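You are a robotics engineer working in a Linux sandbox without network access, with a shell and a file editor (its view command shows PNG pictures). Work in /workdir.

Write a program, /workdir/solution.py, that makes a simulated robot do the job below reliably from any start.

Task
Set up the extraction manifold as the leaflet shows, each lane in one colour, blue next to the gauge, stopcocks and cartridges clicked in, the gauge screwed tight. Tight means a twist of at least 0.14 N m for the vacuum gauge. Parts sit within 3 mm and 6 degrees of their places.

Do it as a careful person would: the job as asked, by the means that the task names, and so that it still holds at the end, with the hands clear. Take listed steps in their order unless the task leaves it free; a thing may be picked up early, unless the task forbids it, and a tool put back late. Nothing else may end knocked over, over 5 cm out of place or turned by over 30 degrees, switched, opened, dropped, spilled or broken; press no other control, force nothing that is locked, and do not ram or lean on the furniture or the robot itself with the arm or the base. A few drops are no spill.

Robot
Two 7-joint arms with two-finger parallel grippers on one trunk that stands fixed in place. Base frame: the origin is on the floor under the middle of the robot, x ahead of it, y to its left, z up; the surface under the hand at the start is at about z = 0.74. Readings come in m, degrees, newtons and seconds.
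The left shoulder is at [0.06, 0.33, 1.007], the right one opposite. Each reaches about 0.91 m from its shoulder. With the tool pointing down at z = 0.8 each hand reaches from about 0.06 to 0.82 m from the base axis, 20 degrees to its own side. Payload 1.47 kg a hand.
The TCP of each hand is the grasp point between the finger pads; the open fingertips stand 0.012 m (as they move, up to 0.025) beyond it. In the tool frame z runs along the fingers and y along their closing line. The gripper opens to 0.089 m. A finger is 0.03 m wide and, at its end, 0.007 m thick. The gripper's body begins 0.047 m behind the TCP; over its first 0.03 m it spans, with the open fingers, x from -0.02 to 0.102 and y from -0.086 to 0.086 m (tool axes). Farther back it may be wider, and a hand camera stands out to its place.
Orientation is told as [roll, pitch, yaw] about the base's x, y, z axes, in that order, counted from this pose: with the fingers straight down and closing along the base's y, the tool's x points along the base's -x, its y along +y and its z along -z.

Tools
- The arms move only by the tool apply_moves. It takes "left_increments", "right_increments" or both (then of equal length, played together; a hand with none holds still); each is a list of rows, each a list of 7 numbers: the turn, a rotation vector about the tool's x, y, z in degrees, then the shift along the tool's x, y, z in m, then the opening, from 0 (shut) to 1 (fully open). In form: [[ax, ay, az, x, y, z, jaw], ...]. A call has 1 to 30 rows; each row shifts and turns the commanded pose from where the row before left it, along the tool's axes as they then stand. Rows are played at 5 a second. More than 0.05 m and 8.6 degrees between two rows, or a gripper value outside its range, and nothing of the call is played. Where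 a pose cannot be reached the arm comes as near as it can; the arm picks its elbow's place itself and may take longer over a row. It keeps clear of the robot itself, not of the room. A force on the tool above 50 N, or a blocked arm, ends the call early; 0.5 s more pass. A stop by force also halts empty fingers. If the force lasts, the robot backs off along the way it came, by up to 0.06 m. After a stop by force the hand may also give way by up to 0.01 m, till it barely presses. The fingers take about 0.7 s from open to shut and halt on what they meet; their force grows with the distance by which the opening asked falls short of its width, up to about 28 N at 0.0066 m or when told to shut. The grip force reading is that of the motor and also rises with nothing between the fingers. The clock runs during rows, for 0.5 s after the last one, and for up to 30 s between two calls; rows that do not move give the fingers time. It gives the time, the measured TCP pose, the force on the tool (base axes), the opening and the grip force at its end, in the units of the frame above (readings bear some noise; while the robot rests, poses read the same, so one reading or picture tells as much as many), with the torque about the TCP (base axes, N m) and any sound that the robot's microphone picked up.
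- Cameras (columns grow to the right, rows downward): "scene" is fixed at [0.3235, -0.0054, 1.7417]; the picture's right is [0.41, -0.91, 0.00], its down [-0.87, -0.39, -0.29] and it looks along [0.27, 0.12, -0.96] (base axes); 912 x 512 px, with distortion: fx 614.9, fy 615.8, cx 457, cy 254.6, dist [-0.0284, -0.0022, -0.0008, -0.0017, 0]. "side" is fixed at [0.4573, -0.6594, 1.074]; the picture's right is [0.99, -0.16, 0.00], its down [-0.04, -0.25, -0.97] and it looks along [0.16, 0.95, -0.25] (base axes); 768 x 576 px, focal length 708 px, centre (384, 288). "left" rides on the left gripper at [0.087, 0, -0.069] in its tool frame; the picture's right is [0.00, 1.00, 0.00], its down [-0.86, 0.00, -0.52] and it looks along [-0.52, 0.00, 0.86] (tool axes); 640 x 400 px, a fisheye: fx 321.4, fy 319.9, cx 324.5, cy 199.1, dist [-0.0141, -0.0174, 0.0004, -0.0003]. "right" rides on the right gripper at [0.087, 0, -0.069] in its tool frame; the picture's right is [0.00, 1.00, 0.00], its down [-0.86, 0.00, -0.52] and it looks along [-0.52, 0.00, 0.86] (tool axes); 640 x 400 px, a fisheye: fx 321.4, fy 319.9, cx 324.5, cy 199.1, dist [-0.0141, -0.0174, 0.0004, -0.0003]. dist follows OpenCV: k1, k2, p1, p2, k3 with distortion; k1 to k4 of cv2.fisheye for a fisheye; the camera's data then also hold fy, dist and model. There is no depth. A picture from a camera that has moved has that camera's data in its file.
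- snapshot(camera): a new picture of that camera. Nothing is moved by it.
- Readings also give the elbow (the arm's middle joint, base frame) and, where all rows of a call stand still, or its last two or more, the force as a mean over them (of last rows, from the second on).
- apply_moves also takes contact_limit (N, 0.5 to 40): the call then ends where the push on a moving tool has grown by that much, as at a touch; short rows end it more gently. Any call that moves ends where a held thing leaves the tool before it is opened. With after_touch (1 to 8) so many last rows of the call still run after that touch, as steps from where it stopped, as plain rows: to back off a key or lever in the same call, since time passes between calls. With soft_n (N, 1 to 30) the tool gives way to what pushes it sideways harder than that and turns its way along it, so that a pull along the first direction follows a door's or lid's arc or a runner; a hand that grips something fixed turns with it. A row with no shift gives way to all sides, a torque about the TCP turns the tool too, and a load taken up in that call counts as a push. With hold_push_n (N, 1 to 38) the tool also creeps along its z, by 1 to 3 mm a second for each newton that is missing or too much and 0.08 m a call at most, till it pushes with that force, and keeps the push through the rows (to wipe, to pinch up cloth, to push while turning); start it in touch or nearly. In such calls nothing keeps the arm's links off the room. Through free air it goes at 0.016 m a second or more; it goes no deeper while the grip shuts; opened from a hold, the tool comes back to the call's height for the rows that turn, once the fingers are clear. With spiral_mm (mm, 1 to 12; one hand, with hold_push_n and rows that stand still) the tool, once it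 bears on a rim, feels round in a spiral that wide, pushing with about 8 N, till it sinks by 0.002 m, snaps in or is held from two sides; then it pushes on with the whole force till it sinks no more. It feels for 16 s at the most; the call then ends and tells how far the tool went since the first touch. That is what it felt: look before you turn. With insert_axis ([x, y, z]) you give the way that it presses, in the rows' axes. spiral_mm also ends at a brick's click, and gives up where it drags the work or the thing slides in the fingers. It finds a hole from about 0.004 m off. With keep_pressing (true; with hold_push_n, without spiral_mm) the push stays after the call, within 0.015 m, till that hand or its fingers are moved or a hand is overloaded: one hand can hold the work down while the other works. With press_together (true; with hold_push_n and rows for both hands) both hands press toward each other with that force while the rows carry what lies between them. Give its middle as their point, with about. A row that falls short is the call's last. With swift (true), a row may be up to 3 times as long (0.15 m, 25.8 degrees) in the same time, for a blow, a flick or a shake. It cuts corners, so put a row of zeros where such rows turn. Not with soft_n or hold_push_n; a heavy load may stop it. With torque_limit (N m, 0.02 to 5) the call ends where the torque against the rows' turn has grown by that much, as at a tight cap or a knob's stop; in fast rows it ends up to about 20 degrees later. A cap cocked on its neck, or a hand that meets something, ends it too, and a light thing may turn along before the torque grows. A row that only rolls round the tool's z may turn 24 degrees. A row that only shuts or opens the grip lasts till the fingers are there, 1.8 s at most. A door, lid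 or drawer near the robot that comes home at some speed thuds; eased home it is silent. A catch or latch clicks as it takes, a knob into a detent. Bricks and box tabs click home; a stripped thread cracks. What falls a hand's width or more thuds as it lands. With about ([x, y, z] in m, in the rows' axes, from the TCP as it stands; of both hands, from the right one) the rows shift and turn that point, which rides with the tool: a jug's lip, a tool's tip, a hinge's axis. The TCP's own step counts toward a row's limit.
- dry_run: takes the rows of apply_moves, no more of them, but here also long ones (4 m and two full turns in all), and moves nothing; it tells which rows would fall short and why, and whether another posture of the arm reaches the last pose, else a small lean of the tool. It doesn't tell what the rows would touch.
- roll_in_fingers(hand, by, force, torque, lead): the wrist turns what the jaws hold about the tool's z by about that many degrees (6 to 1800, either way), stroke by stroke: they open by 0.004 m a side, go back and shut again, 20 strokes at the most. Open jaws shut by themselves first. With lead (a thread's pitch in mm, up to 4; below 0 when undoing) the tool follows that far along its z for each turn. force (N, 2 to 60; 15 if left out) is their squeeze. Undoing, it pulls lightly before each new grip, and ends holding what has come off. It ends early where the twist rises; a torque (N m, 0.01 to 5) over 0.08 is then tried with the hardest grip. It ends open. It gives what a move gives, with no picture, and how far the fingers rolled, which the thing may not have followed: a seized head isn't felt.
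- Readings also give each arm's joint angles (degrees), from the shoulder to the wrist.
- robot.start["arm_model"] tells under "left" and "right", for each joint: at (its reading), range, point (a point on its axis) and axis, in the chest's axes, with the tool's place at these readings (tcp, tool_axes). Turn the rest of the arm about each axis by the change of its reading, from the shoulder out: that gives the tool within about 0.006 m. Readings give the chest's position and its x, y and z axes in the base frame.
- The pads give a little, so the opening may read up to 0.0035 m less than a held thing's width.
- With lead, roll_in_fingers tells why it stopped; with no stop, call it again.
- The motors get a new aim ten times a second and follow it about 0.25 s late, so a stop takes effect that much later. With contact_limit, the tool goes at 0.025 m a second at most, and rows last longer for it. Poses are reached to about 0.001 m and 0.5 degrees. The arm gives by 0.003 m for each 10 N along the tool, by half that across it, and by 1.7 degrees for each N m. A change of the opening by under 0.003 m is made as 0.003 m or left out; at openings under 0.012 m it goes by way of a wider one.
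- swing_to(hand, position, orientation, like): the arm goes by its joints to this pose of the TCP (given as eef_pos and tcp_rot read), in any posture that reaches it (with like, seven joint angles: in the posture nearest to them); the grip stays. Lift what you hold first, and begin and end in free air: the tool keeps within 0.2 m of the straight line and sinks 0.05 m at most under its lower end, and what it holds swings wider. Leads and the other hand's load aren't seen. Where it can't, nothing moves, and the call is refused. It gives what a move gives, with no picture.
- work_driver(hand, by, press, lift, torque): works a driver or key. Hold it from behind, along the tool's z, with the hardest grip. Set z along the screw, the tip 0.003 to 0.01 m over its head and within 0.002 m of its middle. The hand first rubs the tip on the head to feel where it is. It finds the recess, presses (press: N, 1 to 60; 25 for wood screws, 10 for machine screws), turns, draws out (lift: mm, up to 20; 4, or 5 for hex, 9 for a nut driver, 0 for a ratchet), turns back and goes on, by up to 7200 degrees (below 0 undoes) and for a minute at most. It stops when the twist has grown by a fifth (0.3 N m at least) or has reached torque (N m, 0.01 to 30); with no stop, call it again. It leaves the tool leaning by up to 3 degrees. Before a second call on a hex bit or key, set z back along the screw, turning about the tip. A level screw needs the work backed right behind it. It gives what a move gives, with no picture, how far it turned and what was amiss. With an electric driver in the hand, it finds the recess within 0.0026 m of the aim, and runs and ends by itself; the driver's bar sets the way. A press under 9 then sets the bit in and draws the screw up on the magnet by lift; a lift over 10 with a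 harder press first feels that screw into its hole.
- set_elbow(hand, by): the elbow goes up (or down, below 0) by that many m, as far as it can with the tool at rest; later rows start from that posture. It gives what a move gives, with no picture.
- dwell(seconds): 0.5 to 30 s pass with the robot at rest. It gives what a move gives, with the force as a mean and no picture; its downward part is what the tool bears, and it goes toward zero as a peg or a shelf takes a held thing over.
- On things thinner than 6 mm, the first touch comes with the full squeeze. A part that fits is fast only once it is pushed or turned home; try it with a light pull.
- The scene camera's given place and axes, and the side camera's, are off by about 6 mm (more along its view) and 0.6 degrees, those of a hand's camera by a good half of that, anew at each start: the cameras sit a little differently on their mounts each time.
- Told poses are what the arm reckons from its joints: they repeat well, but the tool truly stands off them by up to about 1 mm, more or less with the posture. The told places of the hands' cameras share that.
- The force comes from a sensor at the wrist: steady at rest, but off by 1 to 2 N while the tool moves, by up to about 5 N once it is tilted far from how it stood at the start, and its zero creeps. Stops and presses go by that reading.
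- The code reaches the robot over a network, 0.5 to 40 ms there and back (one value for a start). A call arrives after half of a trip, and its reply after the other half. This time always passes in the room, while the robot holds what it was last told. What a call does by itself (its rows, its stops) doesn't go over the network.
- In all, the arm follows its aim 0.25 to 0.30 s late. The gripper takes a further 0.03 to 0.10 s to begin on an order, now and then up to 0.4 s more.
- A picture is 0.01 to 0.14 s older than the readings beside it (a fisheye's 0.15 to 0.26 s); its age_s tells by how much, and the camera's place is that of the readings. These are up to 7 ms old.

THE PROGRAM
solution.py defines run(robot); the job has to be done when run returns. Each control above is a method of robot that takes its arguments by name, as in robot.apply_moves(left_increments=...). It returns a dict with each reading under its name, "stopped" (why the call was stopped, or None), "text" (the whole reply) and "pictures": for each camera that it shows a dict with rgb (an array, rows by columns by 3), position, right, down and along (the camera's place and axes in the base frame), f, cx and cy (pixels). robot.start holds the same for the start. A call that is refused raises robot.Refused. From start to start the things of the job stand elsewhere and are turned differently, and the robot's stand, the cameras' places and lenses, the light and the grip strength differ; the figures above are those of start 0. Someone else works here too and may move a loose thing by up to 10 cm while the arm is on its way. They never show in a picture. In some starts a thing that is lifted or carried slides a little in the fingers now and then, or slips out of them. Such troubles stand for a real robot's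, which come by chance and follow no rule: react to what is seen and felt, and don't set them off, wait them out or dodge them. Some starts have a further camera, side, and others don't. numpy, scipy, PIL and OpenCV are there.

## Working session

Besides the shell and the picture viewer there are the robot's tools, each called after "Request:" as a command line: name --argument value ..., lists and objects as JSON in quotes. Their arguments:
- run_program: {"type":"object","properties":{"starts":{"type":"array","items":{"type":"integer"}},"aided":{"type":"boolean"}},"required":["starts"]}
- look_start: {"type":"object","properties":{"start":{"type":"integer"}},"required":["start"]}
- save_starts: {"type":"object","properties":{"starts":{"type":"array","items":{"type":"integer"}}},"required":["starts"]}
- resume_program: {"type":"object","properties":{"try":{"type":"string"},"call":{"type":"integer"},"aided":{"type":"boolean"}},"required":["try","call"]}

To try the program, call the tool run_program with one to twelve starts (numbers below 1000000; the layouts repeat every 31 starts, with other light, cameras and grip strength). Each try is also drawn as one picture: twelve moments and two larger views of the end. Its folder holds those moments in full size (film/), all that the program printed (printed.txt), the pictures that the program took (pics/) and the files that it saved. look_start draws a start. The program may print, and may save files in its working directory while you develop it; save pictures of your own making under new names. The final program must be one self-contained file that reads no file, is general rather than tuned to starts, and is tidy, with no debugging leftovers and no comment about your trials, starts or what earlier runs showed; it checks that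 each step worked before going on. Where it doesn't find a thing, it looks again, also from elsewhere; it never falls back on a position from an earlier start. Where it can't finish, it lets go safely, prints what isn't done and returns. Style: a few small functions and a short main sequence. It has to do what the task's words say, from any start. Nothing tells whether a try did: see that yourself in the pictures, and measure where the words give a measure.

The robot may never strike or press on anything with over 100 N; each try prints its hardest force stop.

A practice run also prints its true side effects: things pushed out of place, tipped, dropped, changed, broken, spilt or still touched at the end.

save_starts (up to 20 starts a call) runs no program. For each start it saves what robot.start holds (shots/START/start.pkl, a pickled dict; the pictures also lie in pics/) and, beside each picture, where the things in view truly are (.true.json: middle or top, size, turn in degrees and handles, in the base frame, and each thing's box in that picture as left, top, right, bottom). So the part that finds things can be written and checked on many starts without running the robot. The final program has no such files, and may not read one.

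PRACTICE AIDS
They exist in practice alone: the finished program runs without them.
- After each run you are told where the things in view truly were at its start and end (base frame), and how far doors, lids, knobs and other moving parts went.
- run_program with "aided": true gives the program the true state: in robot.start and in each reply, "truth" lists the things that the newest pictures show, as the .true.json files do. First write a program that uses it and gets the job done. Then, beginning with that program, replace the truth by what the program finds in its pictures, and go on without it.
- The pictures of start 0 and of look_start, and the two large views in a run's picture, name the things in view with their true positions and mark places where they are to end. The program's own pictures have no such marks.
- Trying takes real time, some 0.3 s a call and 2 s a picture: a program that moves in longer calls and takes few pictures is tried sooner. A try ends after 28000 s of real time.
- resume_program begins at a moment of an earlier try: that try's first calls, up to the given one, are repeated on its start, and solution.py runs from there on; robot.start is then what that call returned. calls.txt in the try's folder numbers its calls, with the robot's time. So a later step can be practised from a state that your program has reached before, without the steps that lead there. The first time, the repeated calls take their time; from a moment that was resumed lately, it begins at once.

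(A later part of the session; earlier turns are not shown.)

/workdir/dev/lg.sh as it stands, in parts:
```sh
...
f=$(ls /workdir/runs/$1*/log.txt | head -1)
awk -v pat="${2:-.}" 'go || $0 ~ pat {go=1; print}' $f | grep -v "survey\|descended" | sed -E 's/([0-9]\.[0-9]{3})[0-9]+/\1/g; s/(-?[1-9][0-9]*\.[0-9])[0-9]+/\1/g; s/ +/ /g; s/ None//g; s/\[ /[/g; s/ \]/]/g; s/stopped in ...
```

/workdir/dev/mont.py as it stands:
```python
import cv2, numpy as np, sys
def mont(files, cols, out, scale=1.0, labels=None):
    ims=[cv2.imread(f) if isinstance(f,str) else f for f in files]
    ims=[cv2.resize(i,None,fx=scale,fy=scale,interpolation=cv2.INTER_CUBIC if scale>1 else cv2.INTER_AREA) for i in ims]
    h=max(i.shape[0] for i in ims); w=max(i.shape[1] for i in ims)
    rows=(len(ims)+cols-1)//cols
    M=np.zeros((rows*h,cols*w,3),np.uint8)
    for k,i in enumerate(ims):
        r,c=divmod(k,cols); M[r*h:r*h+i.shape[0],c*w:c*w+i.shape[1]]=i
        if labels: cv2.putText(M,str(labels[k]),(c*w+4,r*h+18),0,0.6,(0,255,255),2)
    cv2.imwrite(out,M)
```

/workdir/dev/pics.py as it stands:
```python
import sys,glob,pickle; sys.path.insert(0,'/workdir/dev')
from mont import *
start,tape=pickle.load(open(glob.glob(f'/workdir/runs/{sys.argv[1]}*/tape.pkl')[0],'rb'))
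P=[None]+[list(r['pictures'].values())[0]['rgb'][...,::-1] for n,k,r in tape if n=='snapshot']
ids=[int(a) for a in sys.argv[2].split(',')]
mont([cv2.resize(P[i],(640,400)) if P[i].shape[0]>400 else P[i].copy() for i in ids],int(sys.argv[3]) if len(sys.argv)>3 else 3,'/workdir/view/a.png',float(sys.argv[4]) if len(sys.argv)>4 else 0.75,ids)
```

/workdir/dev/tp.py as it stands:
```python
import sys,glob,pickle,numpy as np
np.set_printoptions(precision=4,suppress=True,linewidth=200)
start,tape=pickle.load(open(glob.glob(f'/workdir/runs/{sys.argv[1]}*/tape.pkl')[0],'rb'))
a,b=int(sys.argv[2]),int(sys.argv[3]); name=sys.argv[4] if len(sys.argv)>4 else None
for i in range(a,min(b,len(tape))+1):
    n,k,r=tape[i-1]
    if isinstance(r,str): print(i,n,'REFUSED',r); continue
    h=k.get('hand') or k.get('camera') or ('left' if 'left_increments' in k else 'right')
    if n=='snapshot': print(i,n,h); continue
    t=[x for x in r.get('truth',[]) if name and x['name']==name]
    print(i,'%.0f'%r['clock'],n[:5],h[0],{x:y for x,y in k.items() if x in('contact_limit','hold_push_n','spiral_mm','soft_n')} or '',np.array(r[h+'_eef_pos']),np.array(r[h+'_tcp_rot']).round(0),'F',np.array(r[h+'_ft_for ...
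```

View /workdir/runs/021_start44/film.png

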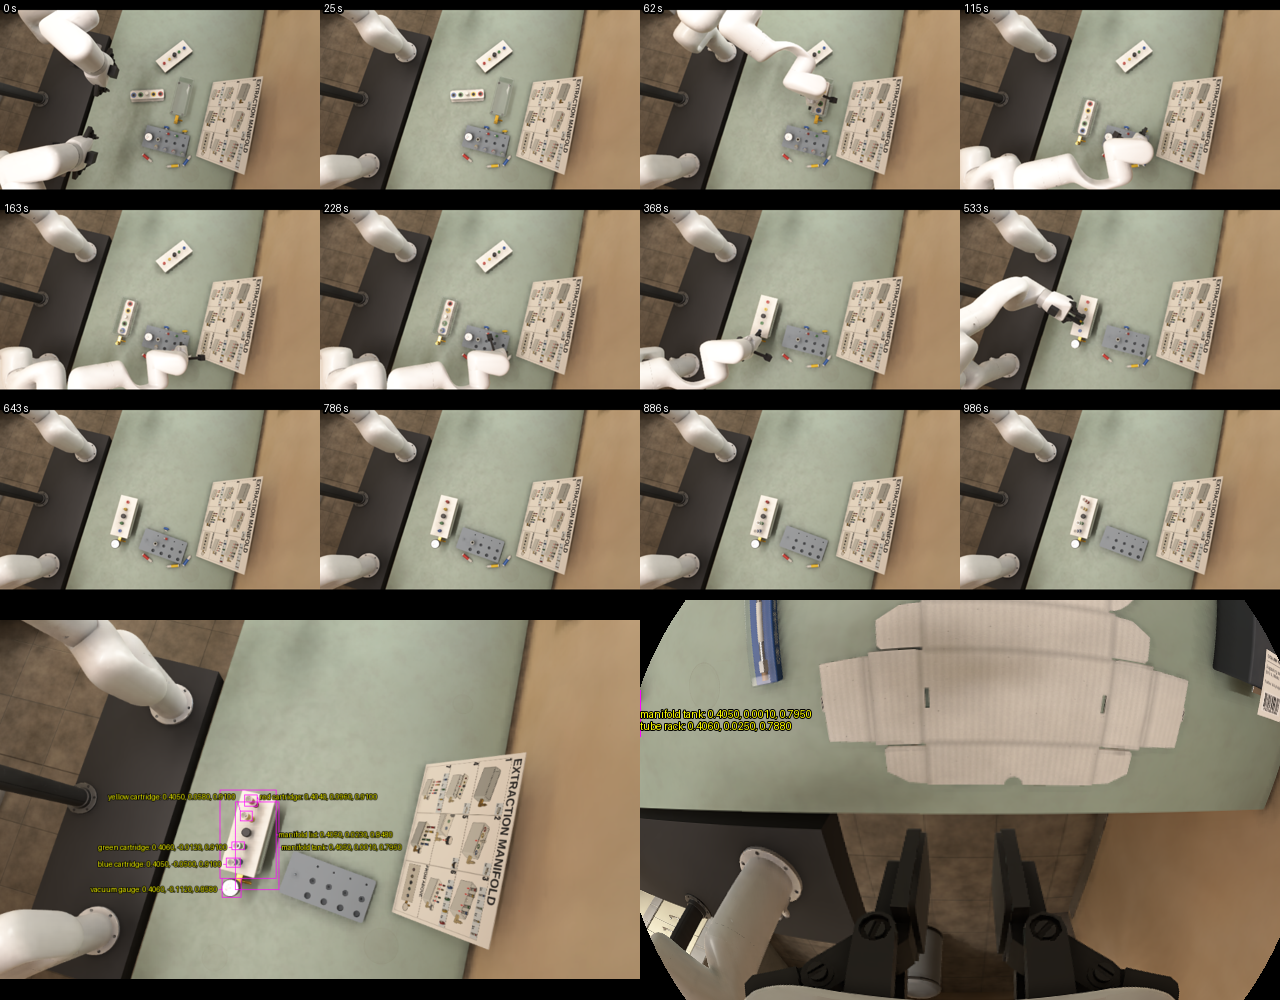

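```bash
cd /workdir && python3 dev/tp.py 021_start52 22 52 "tube rack" | cut -c1-200; python3 dev/pics.py 021_start52 7,8 2 1
```

```text
22 41 apply l {'contact_limit': 4} [0.4662 0.0654 0.8254] [ 0. -0. 50.] F [0.3 0.  0.1] w 0.0296 0.0   ([0.467, 0.066, 0.778], 140.0, 0)
23 42 apply l  [0.4662 0.0654 0.8255] [ 0. -0. 50.] F [0.2 0.1 0.3] w 0.018 27.7   ([0.467, 0.066, 0.778], 140.0, 0)
24 44 apply l  [0.4666 0.065  0.8463] [ 0.  0. 50.] F [ 0.1 -0.1 -1.2] w 0.018 28.0   ([0.467, 0.066, 0.799], 140.0, 0)
25 45 swing l  [0.5162 0.0708 0.9549] [-10.   2.  75.] F [ 0.6  0.  -1. ] w 0.018 28.0   ([0.524, 0.068, 0.908], 166.0, 10)
26 47 swing l  [0.5967 0.1391 1.0201] [ -2.  10. 151.] F [ 0.   0.2 -1.3] w 0.018 28.0   ([0.602, 0.138, 0.97], -113.0, 6)
27 48 swing l  [0.6157 0.1675 0.9406] [ -0.   0. 176.] F [ 0.2  0.  -0.8] w 0.018 28.1   ([0.612, 0.168, 0.89], -88.0, 5)
28 49 apply l  [0.6154 0.1675 0.9406] [ -0.   0. 176.] F [ 0.3  0.  -1.1] w 0.018 27.5   ([0.612, 0.168, 0.89], -88.0, 5)
29 snapshot left
30 50 swing l  [0.6779 0.1952 0.9417] [  0.  -0. 168.] F [ 0.4  0.1 -1.5] w 0.018 28.3   ([0.674, 0.196, 0.891], -95.0, 5)
31 51 apply l  [0.6779 0.195  0.9425] [  0.  -0. 168.] F [ 0.2 -0.1 -1.3] w 0.018 27.6   ([0.674, 0.196, 0.892], -95.0, 5)
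32 52 apply l {'contact_limit': 4} [0.6778 0.196  0.9307] [  0.   0. 168.] F [-0.3  0.   2. ] w 0.0176 27.6   ([0.675, 0.196, 0.877], -93.0, 2)
33 54 apply l {'contact_limit': 4} [0.6778 0.1955 0.9274] [ -0.   0. 168.] F [ 0.2 -0.1 -1.1] w 0.0176 28.5 stopped in row   ([0.679, 0.196, 0.874], -92.0, 5)
34 55 apply l {'contact_limit': 9} [0.6779 0.1955 0.9262] [ -0.   0. 168.] F [ 0.  -0.1  0.3] w 0.0176 28.5 stopped in row   ([0.68, 0.195, 0.873], -92.0, 6)
35 67 apply l {'hold_push_n': 8, 'spiral_mm': 4} [0.6755 0.1955 0.9208] [ -0.   0. 169.] F [ 0.   0.  -0.1] w 0.0176 28.4 stopped in row   ([0.683, 0.195, 0.869], -90.0, 18)
36 68 apply l  [0.6754 0.1957 0.9426] [ -0.   0. 169.] F [ 0.3  0.  -1.3] w 0.0176 27.7   ([0.683, 0.195, 0.891], -90.0, 17)
37 69 swing l  [0.6213 0.1686 0.9424] [ -0.   0. 175.] F [ 0.4 -0.2 -1. ] w 0.0176 27.9   ([0.629, 0.169, 0.891], -85.0, 17)
38 70 apply l  [0.6216 0.1686 0.9424] [ -0.   0. 175.] F [ 0.4 -0.1 -1. ] w 0.0176 28.3   ([0.629, 0.169, 0.891], -85.0, 17)
39 snapshot left
40 71 swing l  [0.6779 0.1958 0.9427] [ -0.  -0. 168.] F [ 0.3  0.  -1.2] w 0.0176 27.7   ([0.685, 0.195, 0.891], -92.0, 17)
41 72 apply l  [0.6775 0.1958 0.9427] [ -0.  -0. 168.] F [ 0.1 -0.1 -1.3] w 0.0176 27.9   ([0.685, 0.195, 0.891], -92.0, 17)
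42 73 apply l {'contact_limit': 4} [0.6774 0.1955 0.9292] [  0.  -0. 168.] F [ 0.4  0.4 -1. ] w 0.0176 28.0   ([0.685, 0.195, 0.878], -92.0, 17)
43 75 apply l {'contact_limit': 4} [0.6777 0.1948 0.9215] [ -0.  -0. 168.] F [0.  0.2 0.3] w 0.0176 27.6 stopped in row   ([0.685, 0.195, 0.87], -92.0, 17)
44 76 apply l {'contact_limit': 9} [0.6779 0.1948 0.9215] [ -0.  -0. 168.] F [-1.4  0.   1.3] w 0.0176 28.3 stopped in row   ([0.685, 0.195, 0.87], -91.0, 17)
45 93 apply l {'hold_push_n': 8, 'spiral_mm': 4} [0.6795 0.1957 0.917 ] [ -0.   0. 167.] F [-4.1  1.2  7.1] w 0.018 28.4   ([0.69, 0.195, 0.868], -92.0, 25)
46 94 apply l  [0.68   0.1956 0.9375] [  0.   0. 167.] F [ 0.2  0.  -1.4] w 0.018 27.7   ([0.69, 0.195, 0.888], -93.0, 23)
47 95 apply l  [0.68   0.1956 0.9568] [  0.   0. 167.] F [ 0.4 -0.2 -1.2] w 0.018 28.0   ([0.69, 0.195, 0.908], -93.0, 23)
48 96 swing l  [0.6515 0.1558 1.0416] [ -4.   9. 143.] F [ 0.3  0.3 -1.2] w 0.018 27.9   ([0.668, 0.149, 0.995], -116.0, 33)
49 98 swing l  [0.5332 0.0692 0.9587] [-10.   2.  73.] F [ 0.5  0.1 -1.5] w 0.018 28.5   ([0.54, 0.055, 0.911], 174.0, 28)
50 100 swing l  [0.467  0.0656 0.8431] [ 0. -0. 50.] F [ 0.4 -0.1 -1.2] w 0.018 28.0   ([0.462, 0.058, 0.794], 151.0, 23)
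51 101 apply l {'contact_limit': 3} [0.4668 0.0667 0.8376] [-0.  0. 50.] F [ 0.3 -0.2 -1.1] w 0.018 28.1 stopped in row   ([0.463, 0.059, 0.788], 150.0, 21)
52 102 apply l  [0.4668 0.0666 0.8376] [-0. -0. 50.] F [ 0.3 -0.1  0. ] w 0.026 0.0   ([0.463, 0.058, 0.778], 147.0, 0)
```

View /workdir/view/a.png

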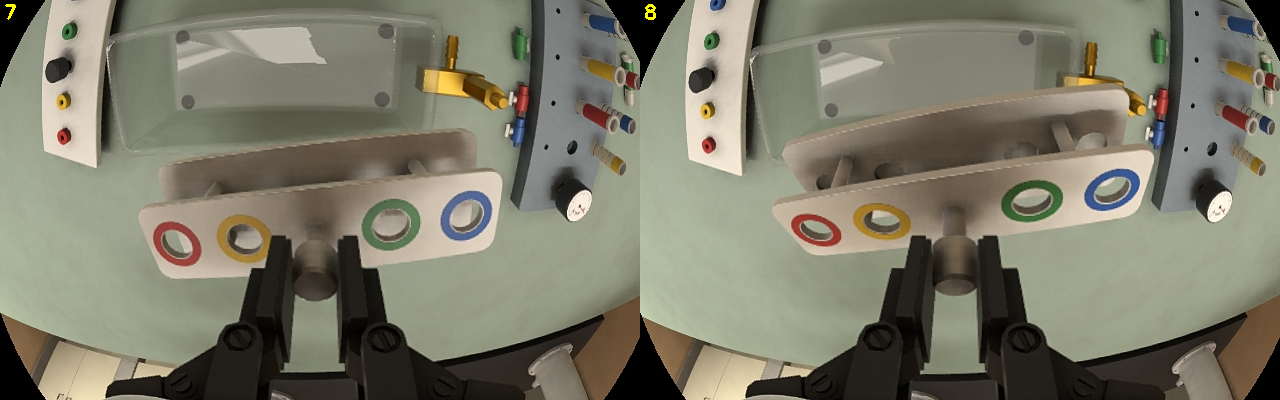

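```bash
cd /workdir && grep -h "in hand" runs/01[5-8]*/log.txt runs/021*/log.txt | sed -E 's/([0-9]\.[0-9])[0-9]+/\1/g; s/ +/ /g' | cut -d' ' -f6- | tr '\n' ';'; echo; python3 dev/tp.py 021_start44 305 308 "green cartridge" | cut -c1-220;  python3 dev/tp.py 021_start44 320 323 "green cartridge" | cut -c1-220; python3 dev/tp.py 021_start52 253 256 "blue cartridge" | cut -c1-220; grep -h -B3 -A1 "since first touch" runs/021*/log.txt runs/018*/log.txt | grep -c "since first"; grep -h "FITTED.*stopcock" runs/021*/log.txt | sed -E 's/.*yaw//' | tr '\n' ' '
```

```text
hand 4 [ 0.1 -0.0 0.9] 0.0;hand 4 [-0.4 0.1 2.1] -0.0;hand 4 [ 0.2 -0.0 0.9 ] -0.0;hand 4 [-0.2 -0.3 2.4] 0.0;hand 4 [0.5 0.0 0.6 ] -0.0;hand 4 [0.0 0.6 1.9 ] 0.1;hand 4 [ 0.0 -0.5 0.8] 0.1;hand 4 [-0.0 0.6 1.9] 0.0;hand 4 [-0.3 -0.2 0.8] 0.0;hand 2 [-0.4 0.2 2.3] -0.2;hand 4 [-0.2 -0.0 0.5] 0.0;hand 4 [-0.4 -0.8 1.5] -0.0;hand 4 [-0.0 -0.1 0.7] 0.2;hand 4 [-0.4 0.1 2.1] -0.1;hand 4 [-0.1 -0.1 0.7] -0.0;hand 4 [-0.1 -0.5 1.8] 0.1;hand 4 [-0.1 0.0 0.6] -0.3;hand 4 [-0.0 -0.5 1.7] -0.0;hand 4 [0.0 0.2 0.9] -0.0;hand 4 [-0.0 1.0 2.4] 0.0;hand 4 [-0.0 -2.6 -1.9] 6.6;hand 2 [ 0.2 11.2 2.5] 2.4;hand 4 [-0.2 0.1 0.8 ] -0.1;hand 4 [-0.1 -0.7 2.0] 0.1;
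305 595 apply r {'contact_limit': 3} [ 0.6385 -0.0905  0.786 ] [  0.  -0. -30.] F [0.1 0.9 0.7] w 0.0 22.7 stopped in row   ([0.596, -0.045, 0.781], 90.0, 0)
306 596 apply r {'hold_push_n': 8} [ 0.6392 -0.0903  0.786 ] [  0.  -0. -30.] F [-2.7 -0.5  8. ] w 0.0 21.7   ([0.596, -0.045, 0.781], 90.0, 0)
307 598 apply r {'hold_push_n': 8} [ 0.6402 -0.1069  0.7861] [  1.  -0. -30.] F [1.8 3.8 7. ] w 0.0 23.1   ([0.601, -0.059, 0.781], 85.0, 0)
308 599 apply r  [ 0.6383 -0.1105  0.7997] [ -0.  -0. -30.] F [0.6 0.8 0.2] w 0.0 22.8   ([0.601, -0.059, 0.781], 85.0, 0)
320 634 apply r {'contact_limit': 3} [ 0.6318 -0.0707  0.7859] [  0.  -0. -30.] F [0.4 0.9 0.6] w 0.0 21.6 stopped in row   ([0.601, -0.059, 0.781], 85.0, 0)
321 635 apply r {'hold_push_n': 8} [ 0.6325 -0.0704  0.7861] [  0.   0. -30.] F [-3.2 -0.9  9.8] w 0.0 22.2   ([0.602, -0.058, 0.781], 85.0, 0)
322 637 apply r {'hold_push_n': 8} [ 0.6196 -0.0807  0.786 ] [  1.  -0. -30.] F [3.2 2.9 7.5] w 0.0 22.9   ([0.589, -0.068, 0.781], 85.0, 0)
323 639 apply r  [ 0.6171 -0.0833  0.8547] [ -0.  -0. -30.] F [0.4 0.8 0.2] w 0.0 23.4   ([0.589, -0.069, 0.781], 85.0, 0)
253 512 apply r {'contact_limit': 3} [ 0.5979 -0.0484  0.7862] [ -0.   0. 180.] F [-0.4  0.5  0.4] w 0.0 22.5 stopped in row   ([0.734, -0.095, 0.781], 90.0, 0)
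254 513 apply r {'hold_push_n': 8} [ 0.5985 -0.048   0.7862] [ -0.   0. 180.] F [-3.9 -1.5  9.6] w 0.0 21.9   ([0.734, -0.095, 0.781], 90.0, 0)
255 516 apply r {'hold_push_n': 8} [ 0.6251 -0.0718  0.7863] [ -0.   0. 180.] F [-1.   1.   7.8] w 0.0 21.7   ([0.758, -0.128, 0.781], 86.0, 0)
256 518 apply r  [ 0.6241 -0.0725  0.855 ] [ -0.   0. 180.] F [-0.1  0.5 -0.1] w 0.0 22.9   ([0.758, -0.128, 0.781], 86.0, 0)
0
 -2.1]  -1.9]  -1.9]  0.2]  -1.5]  -3.3]  -0.4]  -1.5]  1.1]  -1.8]  0.2]  -1.6]  -0.6]  -1.7]  -0.6]  0.3] 
```

```bash
cd /workdir && for f in runs/018*/log.txt runs/021*/log.txt; do awk -v f=$f '/=====/{cur=$0} /first touch/{print f, cur; print "   ", prev; getline; print "   ", $0} {prev=$0}' $f; done | sed -E 's/([0-9]\.[0-9])[0-9]+/\1/g; s/ +/ /g; s/stopped in row.*measured one/SANK/' | cut -c1-150; cat dev/v2.py dev/v6.py
```

```text
runs/018_start32/log.txt 396 #202 p33 ===== the green stopcock
 420 #218 p35 lower [0.1 0.4 6.3] TOUCH [ 0.5 -0.6 0.2] [err [ 0.4 -0. -6. ] yaw 2.0 tilt 2]
 423 #219 p35 lower [-0.6 0.5 0.7] SANK [-0.1 -0.6 1.8] [err [ 0.4 -0. -1. ] yaw 3.0 tilt 3]
runs/018_start32/log.txt 576 #318 p47 ===== the red stopcock
 603 #337 p50 lower [-0.1 -0.6 5.6 ] TOUCH [ 0.3 -1.2 0.8] [err [-0.1 1.4 -5. ] yaw -1.9 tilt 2]
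 612 #338 p50 lower [-0.6 0.4 1.8 ] SANK [-1.6 -3.4 2.5] heard: snap [err [-0.1 0.4 0. ] yaw 1.1 tilt 2]
runs/018_start40/log.txt 266 #181 p31 ===== the gauge
 296 #200 p33 lower [1.1 0.7 8.8 ] TOUCH [-0.4 0.3 0.8] [err [-2.2 -0.6 -9. ]]
 300 #201 p33 lower [-2.2 0.7 0.9 ] SANK [0.6 1.1 0.9] [err [ 0.8 -0.6 -1. ]]
runs/018_start40/log.txt 395 #207 p34 ===== the green stopcock
 418 #226 p36 lower [ 0.3 -0.1 23.9] TOUCH [-0.1 0.8 1.5] [err [-257.2 -78.5 97. ] yaw -1.8]
 435 #227 p36 lower [ 1.4 0.6 23.6] None [-6.2 3.2 9. ] [err [-257.2 -78.5 97. ] yaw -1.8]
runs/018_start40/log.txt 395 #207 p34 ===== the green stopcock
 449 #238 p37 lower [ 0.1 0.3 23.4] TOUCH [0. 0.4 1.4] [err [-257.4 -80.1 97. ] yaw -1.9]
 467 #239 p37 lower [ 1.4 2.5 23.4] None [-6.1 -4.6 11.1] [err [-257.4 -80.1 97. ] yaw -1.9]
runs/021_start35/log.txt 287 #184 p31 ===== the gauge
 315 #202 p33 lower [ 0.8 -0.4 8.1] TOUCH [ 0.3 0.1 -0.1] [err [-2. 0.9 -8. ] tilt 2]
 332 #203 p33 lower [-10.5 -5.1 0.0] None [ 5.5 -9.5 8.2] [err [ 9. 5.9 -1. ]]
runs/021_start35/log.txt 426 #209 p34 ===== the green stopcock
 448 #224 p36 lower [0.3 0.6 5.9] TOUCH [ 0.1 -0.2 0.6] [err [-1.6 -0.9 -6. ] yaw -0.6 tilt 1]
 465 #225 p36 lower [-0.4 1.0 -0.1] None [0.1 0.3 4.6] [err [-0.6 -0.9 -1. ] yaw -4.6 tilt 2]
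runs/021_start44/log.txt 412 #204 p33 ===== the green stopcock
 435 #220 p35 lower [-0.0 0.5 6.4 ] TOUCH [-0.1 0.5 0.6] [err [-2.1 -0.5 -7. ] yaw 0.4 tilt 1]
 445 #221 p35 lower [-3.0 -1.0 -1.1 ] SANK [-0.4 0.6 1.8] [err [ 0.9 1.5 -1. ] yaw -3.6 tilt 1]
runs/021_start47/log.txt 283 #179 p30 ===== the gauge
 310 #198 p32 lower [-0.0 -0.5 8.9 ] TOUCH [ 0.1 -0.2 0.7] [err [-1.1 0.4 -9. ]]
 314 #199 p32 lower [-1.3 2.7 1. ] SANK [ 0.7 -0.2 0.6] [err [-0.1 -2.6 -1. ]]
runs/021_start47/log.txt 412 #205 p33 ===== the green stopcock
 434 #221 p35 lower [ 0.8 -0.1 5.2] TOUCH [-0.3 -0.3 0.4] [err [-1.7 -0.6 -5. ] yaw -0.3 tilt 4]
 452 #222 p35 lower [-2.6 4.5 -0.8] None [-0.4 -9.1 7.9] [err [ 1.3 -4.6 0. ] yaw -6.3 tilt 4]
runs/021_start47/log.txt 606 #315 p46 ===== the blue stopcock
 637 #337 p49 lower [0.3 0.0 5.5 ] TOUCH [0. 0.1 0.4] [err [-0.7 -1.3 -6. ] yaw 1.5 tilt 2]
 654 #338 p49 lower [ 0.8 3.9 -1.7 ] None [-5.9 -6.2 10.9] [err [-0.7 -4.3 -1. ] yaw -4.5 tilt 5]
runs/021_start47/log.txt 677 #354 p51 ===== the red stopcock
 697 #369 p53 lower [ 0.5 -0.1 5.6 ] TOUCH [ 0.4 -0.5 0.7] [err [ 0.1 -1. -6. ] yaw -0.3 tilt 1]
 706 #370 p53 lower [-2.1 -2.7 0.5 ] SANK [-1. 0.2 2.4] [err [ 2.1 1. -1. ] yaw 2.7 tilt 3]
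runs/021_start47/log.txt 791 #429 p61 ===== the yellow cartridge
 814 #447 p63 lower [0.1 0.0 5.1] TOUCH [ 1. -1.9 0.6] [err [ 1.5 -1.4 -5.5]]
 825 #448 p63 lower [2.1 0.1 1.4] SANK [ 0.2 -3.3 0.9] [err [-1.5 -2.4 -2.5] tilt 1]
runs/021_start52/log.txt 27 #16 p5 ===== the rack
 55 #34 p7 lower [ 0.2 0.0 88.7] TOUCH [ 0. -0.1 0.3] [err [ -5.9 1.2 -85. ] yaw -3.1 tilt 6]
 67 #35 p7 lower [-2.1 0.0 83.3] SANK [ 0. 0. -0.1] [err [ -8.9 1.2 -81. ] yaw -5.1 tilt 18]
runs/021_start52/log.txt 27 #16 p5 ===== the rack
 76 #44 p8 lower [ 0.2 -0.8 84.0] TOUCH [-1.4 0. 1.3] [err [-10.9 1.4 -82. ] yaw -4.1 tilt 17]
 93 #45 p8 lower [ 1.8 0.0 79.5] None [-4.1 1.2 7.1] [err [-15.9 1.4 -80. ] yaw -3.1 tilt 25]
runs/021_start52/log.txt 364 #226 p35 ===== the gauge
 392 #244 p37 lower [0.8 0.2 9.0] TOUCH [-0.4 0.6 0.1] [err [-2.2 0. -9. ]]
 397 #245 p37 lower [-2.0 1.4 0.8] SANK [0.2 0.4 0.6] [err [ 0.8 -1. -1. ]]
runs/021_start52/log.txt 682 #370 p53 ===== the blue stopcock
 708 #388 p55 lower [-0.0 -0.4 4.9] TOUCH [-1.5 0. 1.3] [err [ 0. 0.5 -4. ] yaw 6.4 tilt 1]
 716 #389 p55 lower [-2.9 1.8 1.4] SANK [-1.2 -0.9 3.8] [err [ 2. -1.5 -1. ] yaw 11.4 tilt 3]
from replay import *
out=[]
for d in sorted(glob.glob('/workdir/runs/01[1-6]*')):
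    run=os.path.basename(d)
    try: t=Tape(run)
    except Exception as e: print(run,e); continue
    last=sorted(glob.glob(d+'/state_*.pkl'),key=lambda f:int(f.split('_')[-1][:-4]))
    st=pickle.load(open(last[-1],'rb')) if last else pickle.load(open(d+'/resumed.pkl','rb')) if os.path.exists(d+'/resumed.pkl') else None
    if not st: continue
    prev=None; truth={}
    for i,(name,k,r) in enumerate(t.tape):
        if isinstance(r,str): continue
        truth.update({x['name']:x for x in r.get('truth',[])})
        if name!='snapshot': prev=r; continue
        cam=k['camera']
        if cam=='scene' or prev is None: continue
        a=Arm(t,cam); a.reply=prev; camera=a.tool@st['mounts'][cam=='right']
        now={x['name']:x for x in r.get('truth',[])}
        lid=now.get('manifold lid')
        if not lid or lid['centre'][2]<0.84: continue
        T=flat(*lid['centre'][:2],TABLE,lid['yaw'])
        for c in LANES:
            p=carry(T,[LANES[c]*MM,0,0.13])
            q=carry(inv(a.tool),p)
            if np.hypot(q[0],q[1])<0.006 and q[2]<0.1:
                s=now.get(f'{c} stopcock'); there=bool(s and norm(np.array(s['centre'])-p)<0.009 and s['tilt']<5)
                cart=now.get(f'{c} cartridge'); cart=bool(cart and cart['centre'][2]>0.89)
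                out.append(dict(run=run,n=i+1+t.base,pic=r['pictures'][cam],camera=camera,tool=a.tool,T=T,colour=c,there=there,yaw=s and s['yaw'],cart=cart,z=s and s['centre'][2]))
pickle.dump(out,open('/workdir/dev/onlid.pkl','wb'))
print(len(out),sum(o['there'] for o in out),sum(o['cart'] for o in out))
from replay import *
def new(view, stopcock, under=(), floor=0.0):
    def fit(twist):
        knob, lever = moved(stopcock.pose @ turn('z', twist), HANDLE)
        top = lever[1][np.argsort(lever[1][:, 2])[4:]]
        solids = [('body', points) for _, points in moved(stopcock.pose, [*shape('stopcock', stopcock.colour), *under])]
        return match(view, solids + [('flank', knob[1]), ('flank', lever[1]), ('lit', top)], np.eye(4), 1.2 * MM, 0.3 * MM, floor)
    twists = (80, 180, 280) if stopcock.lying else np.arange(0, 360, 10)
    weights = [fit(twist).weight for twist in twists]
    k = np.argmax(weights)
    twist = twists[k] + (0 if stopcock.lying else 10 * summit(np.roll(weights, 1 - k)[:3]))
    found = fit(twist)
    return replace(stopcock, pose=found.pose @ stopcock.pose, twist=twist, score=found.score)
D=[o for o in pickle.load(open('/workdir/dev/intray.pkl','rb')) if o['dist']>0.11]
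S=[]
for o in D:
    v=View(o['pic'],o['camera']); T=pose(o['T'][:3,3]); sc=Thing('stopcock',o['colour'],T)
    m=match(v,sc.solids,T,0.008,0.5*MM,TRAY_TOP); sc.pose=m.pose
    if m.score>0.45: S.append((o,v,sc,bearing(o['T'][:3,0])))
L=[]
for o in pickle.load(open('/workdir/dev/onlid.pkl','rb')):
    v=View(o['pic'],o['camera']); c=o['colour']
    T=shift(1,-1)@o['T']@seat('stopcock',c); under=moved(inv(seat('stopcock',c))@seat('lid'),port(c)); sc=Thing('stopcock',c,T)
    dark=lambda s:[('dark',p) for _,p in s]
    rough=match(v,dark(sc.solids+under),T,0.012,0.6*MM); empty=match(v,dark(under),T,0.012,0.6*MM)
    print('%s%s %.2f %.2f'%(c[0],'+' if o['there'] else '-',rough.score,rough.weight/empty.weight),end=' | ')
    sc.pose=rough.pose
    if o['there']: L.append((o,v,sc,under,wrap(o['yaw']-90-bearing(o['tool'][:3,0]))))
print()
for sh in [(-0.06,0.02,0.15),(-0.06,0.01,0.1),(-0.06,0.01,0.2),(-0.04,0.01,0.1),(-0.08,0.02,0.12),(-0.06,0.0,0.06)]:
    SHADES.update(zip(('body','flank','lit'),sh))
    e=np.array([wrap(new(v,sc,floor=TRAY_TOP).twist-tw) for o,v,sc,tw in S]); near=np.array([o['dist']<0.19 for o,*_ in S])
    print(sh,'| near',near.sum(),'bad',(np.abs(e[near])>15).sum(),'med %.1f'%np.median(np.abs(e[near])),'| far',(~near).sum(),'bad',(np.abs(e[~near])>20).sum(),end=' ')
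    e=np.array([wrap(bearing(o['T'][:3,0])+new(v,sc,u).twist-o['yaw']+90) for o,v,sc,u,f in L]); m=np.abs([x[-1] for x in L])<35
    print('| lid',m.sum(),'%.1f %.1f %.1f'%(e[m].mean(),e[m].std(),np.abs(e[m]).max()),e[~m].round(),flush=True)
```

```bash
cd /workdir && grep -h "first touch" runs/021*/log.txt | sed -E 's/ +/ /g; s/.*first touch: //' | cut -c1-330 | head -20; python3 dev/tp.py 021_start47 217 224 "green stopcock" | cut -c1-220;  python3 dev/tp.py 021_start35 199 205 "vacuum gauge" | cut -c1-220
```

```text
[-0.0099, -0.0052, -0.0015]']
[-0.0006, 0.0001, -0.0054]']
[-0.0035, -0.0021, -0.0075]', 'stopped in row 2 (right hand): it sank and bears again, or is held from two sides; the commanded pose is now the measured one']
[-0.002, 0.0027, -0.008]', 'stopped in row 2 (right hand): it sank and bears again, or is held from two sides; the commanded pose is now the measured one']
[-0.0024, 0.004, -0.0018]']
[0.0001, 0.0031, -0.0062]']
[-0.0026, -0.0025, -0.005]', 'stopped in row 2 (right hand): it sank and bears again, or is held from two sides; the commanded pose is now the measured one']
[0.0019, 0.0, -0.0038]', 'stopped in row 2 (right hand): it sank and bears again, or is held from two sides; the commanded pose is now the measured one']
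[-0.0027, 0.0001, -0.0054]', 'stopped in row 2 (left hand): it sank and bears again, or is held from two sides; the commanded pose is now the measured one']
[0.002, 0.0009, -0.0045]']
[-0.0033, 0.001, -0.0079]', 'stopped in row 2 (right hand): it sank and bears again, or is held from two sides; the commanded pose is now the measured one']
[-0.0031, 0.0023, -0.0001]', 'stopped in row 2 (right hand): it sank and bears again, or is held from two sides; the commanded pose is now the measured one']
217 429 swing r  [ 0.4696 -0.0575  0.9217] [ -0.  -0. 156.] F [ 0.2 -0.2  0.2] w 0.0128 27.4   ([0.468, -0.056, 0.895], -114.0, 0)
218 430 apply r  [ 0.4696 -0.0574  0.9216] [ -0.  -0. 156.] F [ 0.2 -0.2  0.2] w 0.0128 27.7   ([0.468, -0.056, 0.895], -114.0, 0)
219 431 apply r {'contact_limit': 4} [ 0.4685 -0.0574  0.9071] [  0.  -0. 156.] F [ 0.3 -0.4  0.4] w 0.0128 27.5   ([0.467, -0.056, 0.88], -114.0, 0)
220 433 apply r {'contact_limit': 4} [ 0.4684 -0.057   0.8986] [  0.  -0. 156.] F [-0.1 -0.2  0.7] w 0.0128 27.4 stopped in row   ([0.467, -0.055, 0.872], -114.0, 0)
221 434 apply r {'contact_limit': 9} [ 0.4699 -0.058   0.8986] [ -0.   0. 156.] F [-0.3 -0.3  0.4] w 0.0128 28.4 stopped in row   ([0.468, -0.056, 0.872], -114.0, 4)
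222 452 apply r {'hold_push_n': 8, 'spiral_mm': 4} [ 0.4664 -0.0533  0.8925] [  0.   0. 155.] F [-0.4 -9.1  7.9] w 0.0128 27.5   ([0.465, -0.052, 0.867], -108.0, 4)
223 454 apply r  [ 0.4664 -0.0536  0.893 ] [  0.   0. 155.] F [ 0.3 -0.4  0.2] w 0.0207 0.1   ([0.465, -0.053, 0.868], -111.0, 0)
224 455 apply r  [ 0.4642 -0.0487  0.9243] [ -0.   0. 155.] F [ 0.2 -0.5  0.2] w 0.0207 0.0   ([0.465, -0.053, 0.868], -111.0, 0)
199 310 apply r  [ 0.3927 -0.1163  0.9158] [  0.  -0. 166.] F [ 0.4  0.  -0.3] w 0.0416 27.9   ([0.394, -0.117, 0.89], -119.0, 0)
200 312 apply r {'contact_limit': 4} [ 0.3931 -0.1177  0.9001] [  0.  -0. 166.] F [ 0.3 -0.1 -0.4] w 0.0416 27.6   ([0.394, -0.118, 0.874], -119.0, 0)
201 313 apply r {'contact_limit': 4} [ 0.3941 -0.1171  0.8953] [  0.  -0. 166.] F [ 0.4 -0.1  0.4] w 0.0416 28.2 stopped in row   ([0.395, -0.118, 0.869], -119.0, 0)
202 315 apply r {'contact_limit': 9} [ 0.394  -0.1173  0.8944] [  0.  -0. 166.] F [ 0.3  0.1 -0.1] w 0.0416 27.7 stopped in row   ([0.395, -0.118, 0.868], -119.0, 2)
203 332 apply r {'hold_push_n': 8, 'spiral_mm': 4} [ 0.3826 -0.122   0.8863] [  0.   0. 164.] F [ 5.5 -9.5  8.2] w 0.0412 26.9   ([0.384, -0.123, 0.861], -119.0, 0)
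204 385 roll_ r  [ 0.3849 -0.1227  0.8844] [  0.  -0. 165.] F [ 0.  -0.3  0.5] w 0.0612 0.1   ([0.384, -0.123, 0.859], -117.0, 0)
205 422 roll_ r  [ 0.3841 -0.1232  0.884 ] [  -2.   -1. -138.] F [ 0.3 -0.2  0.4] w 0.0616 0.2 the twist at th  ([0.384, -0.123, 0.858], -112.0, 0)
```

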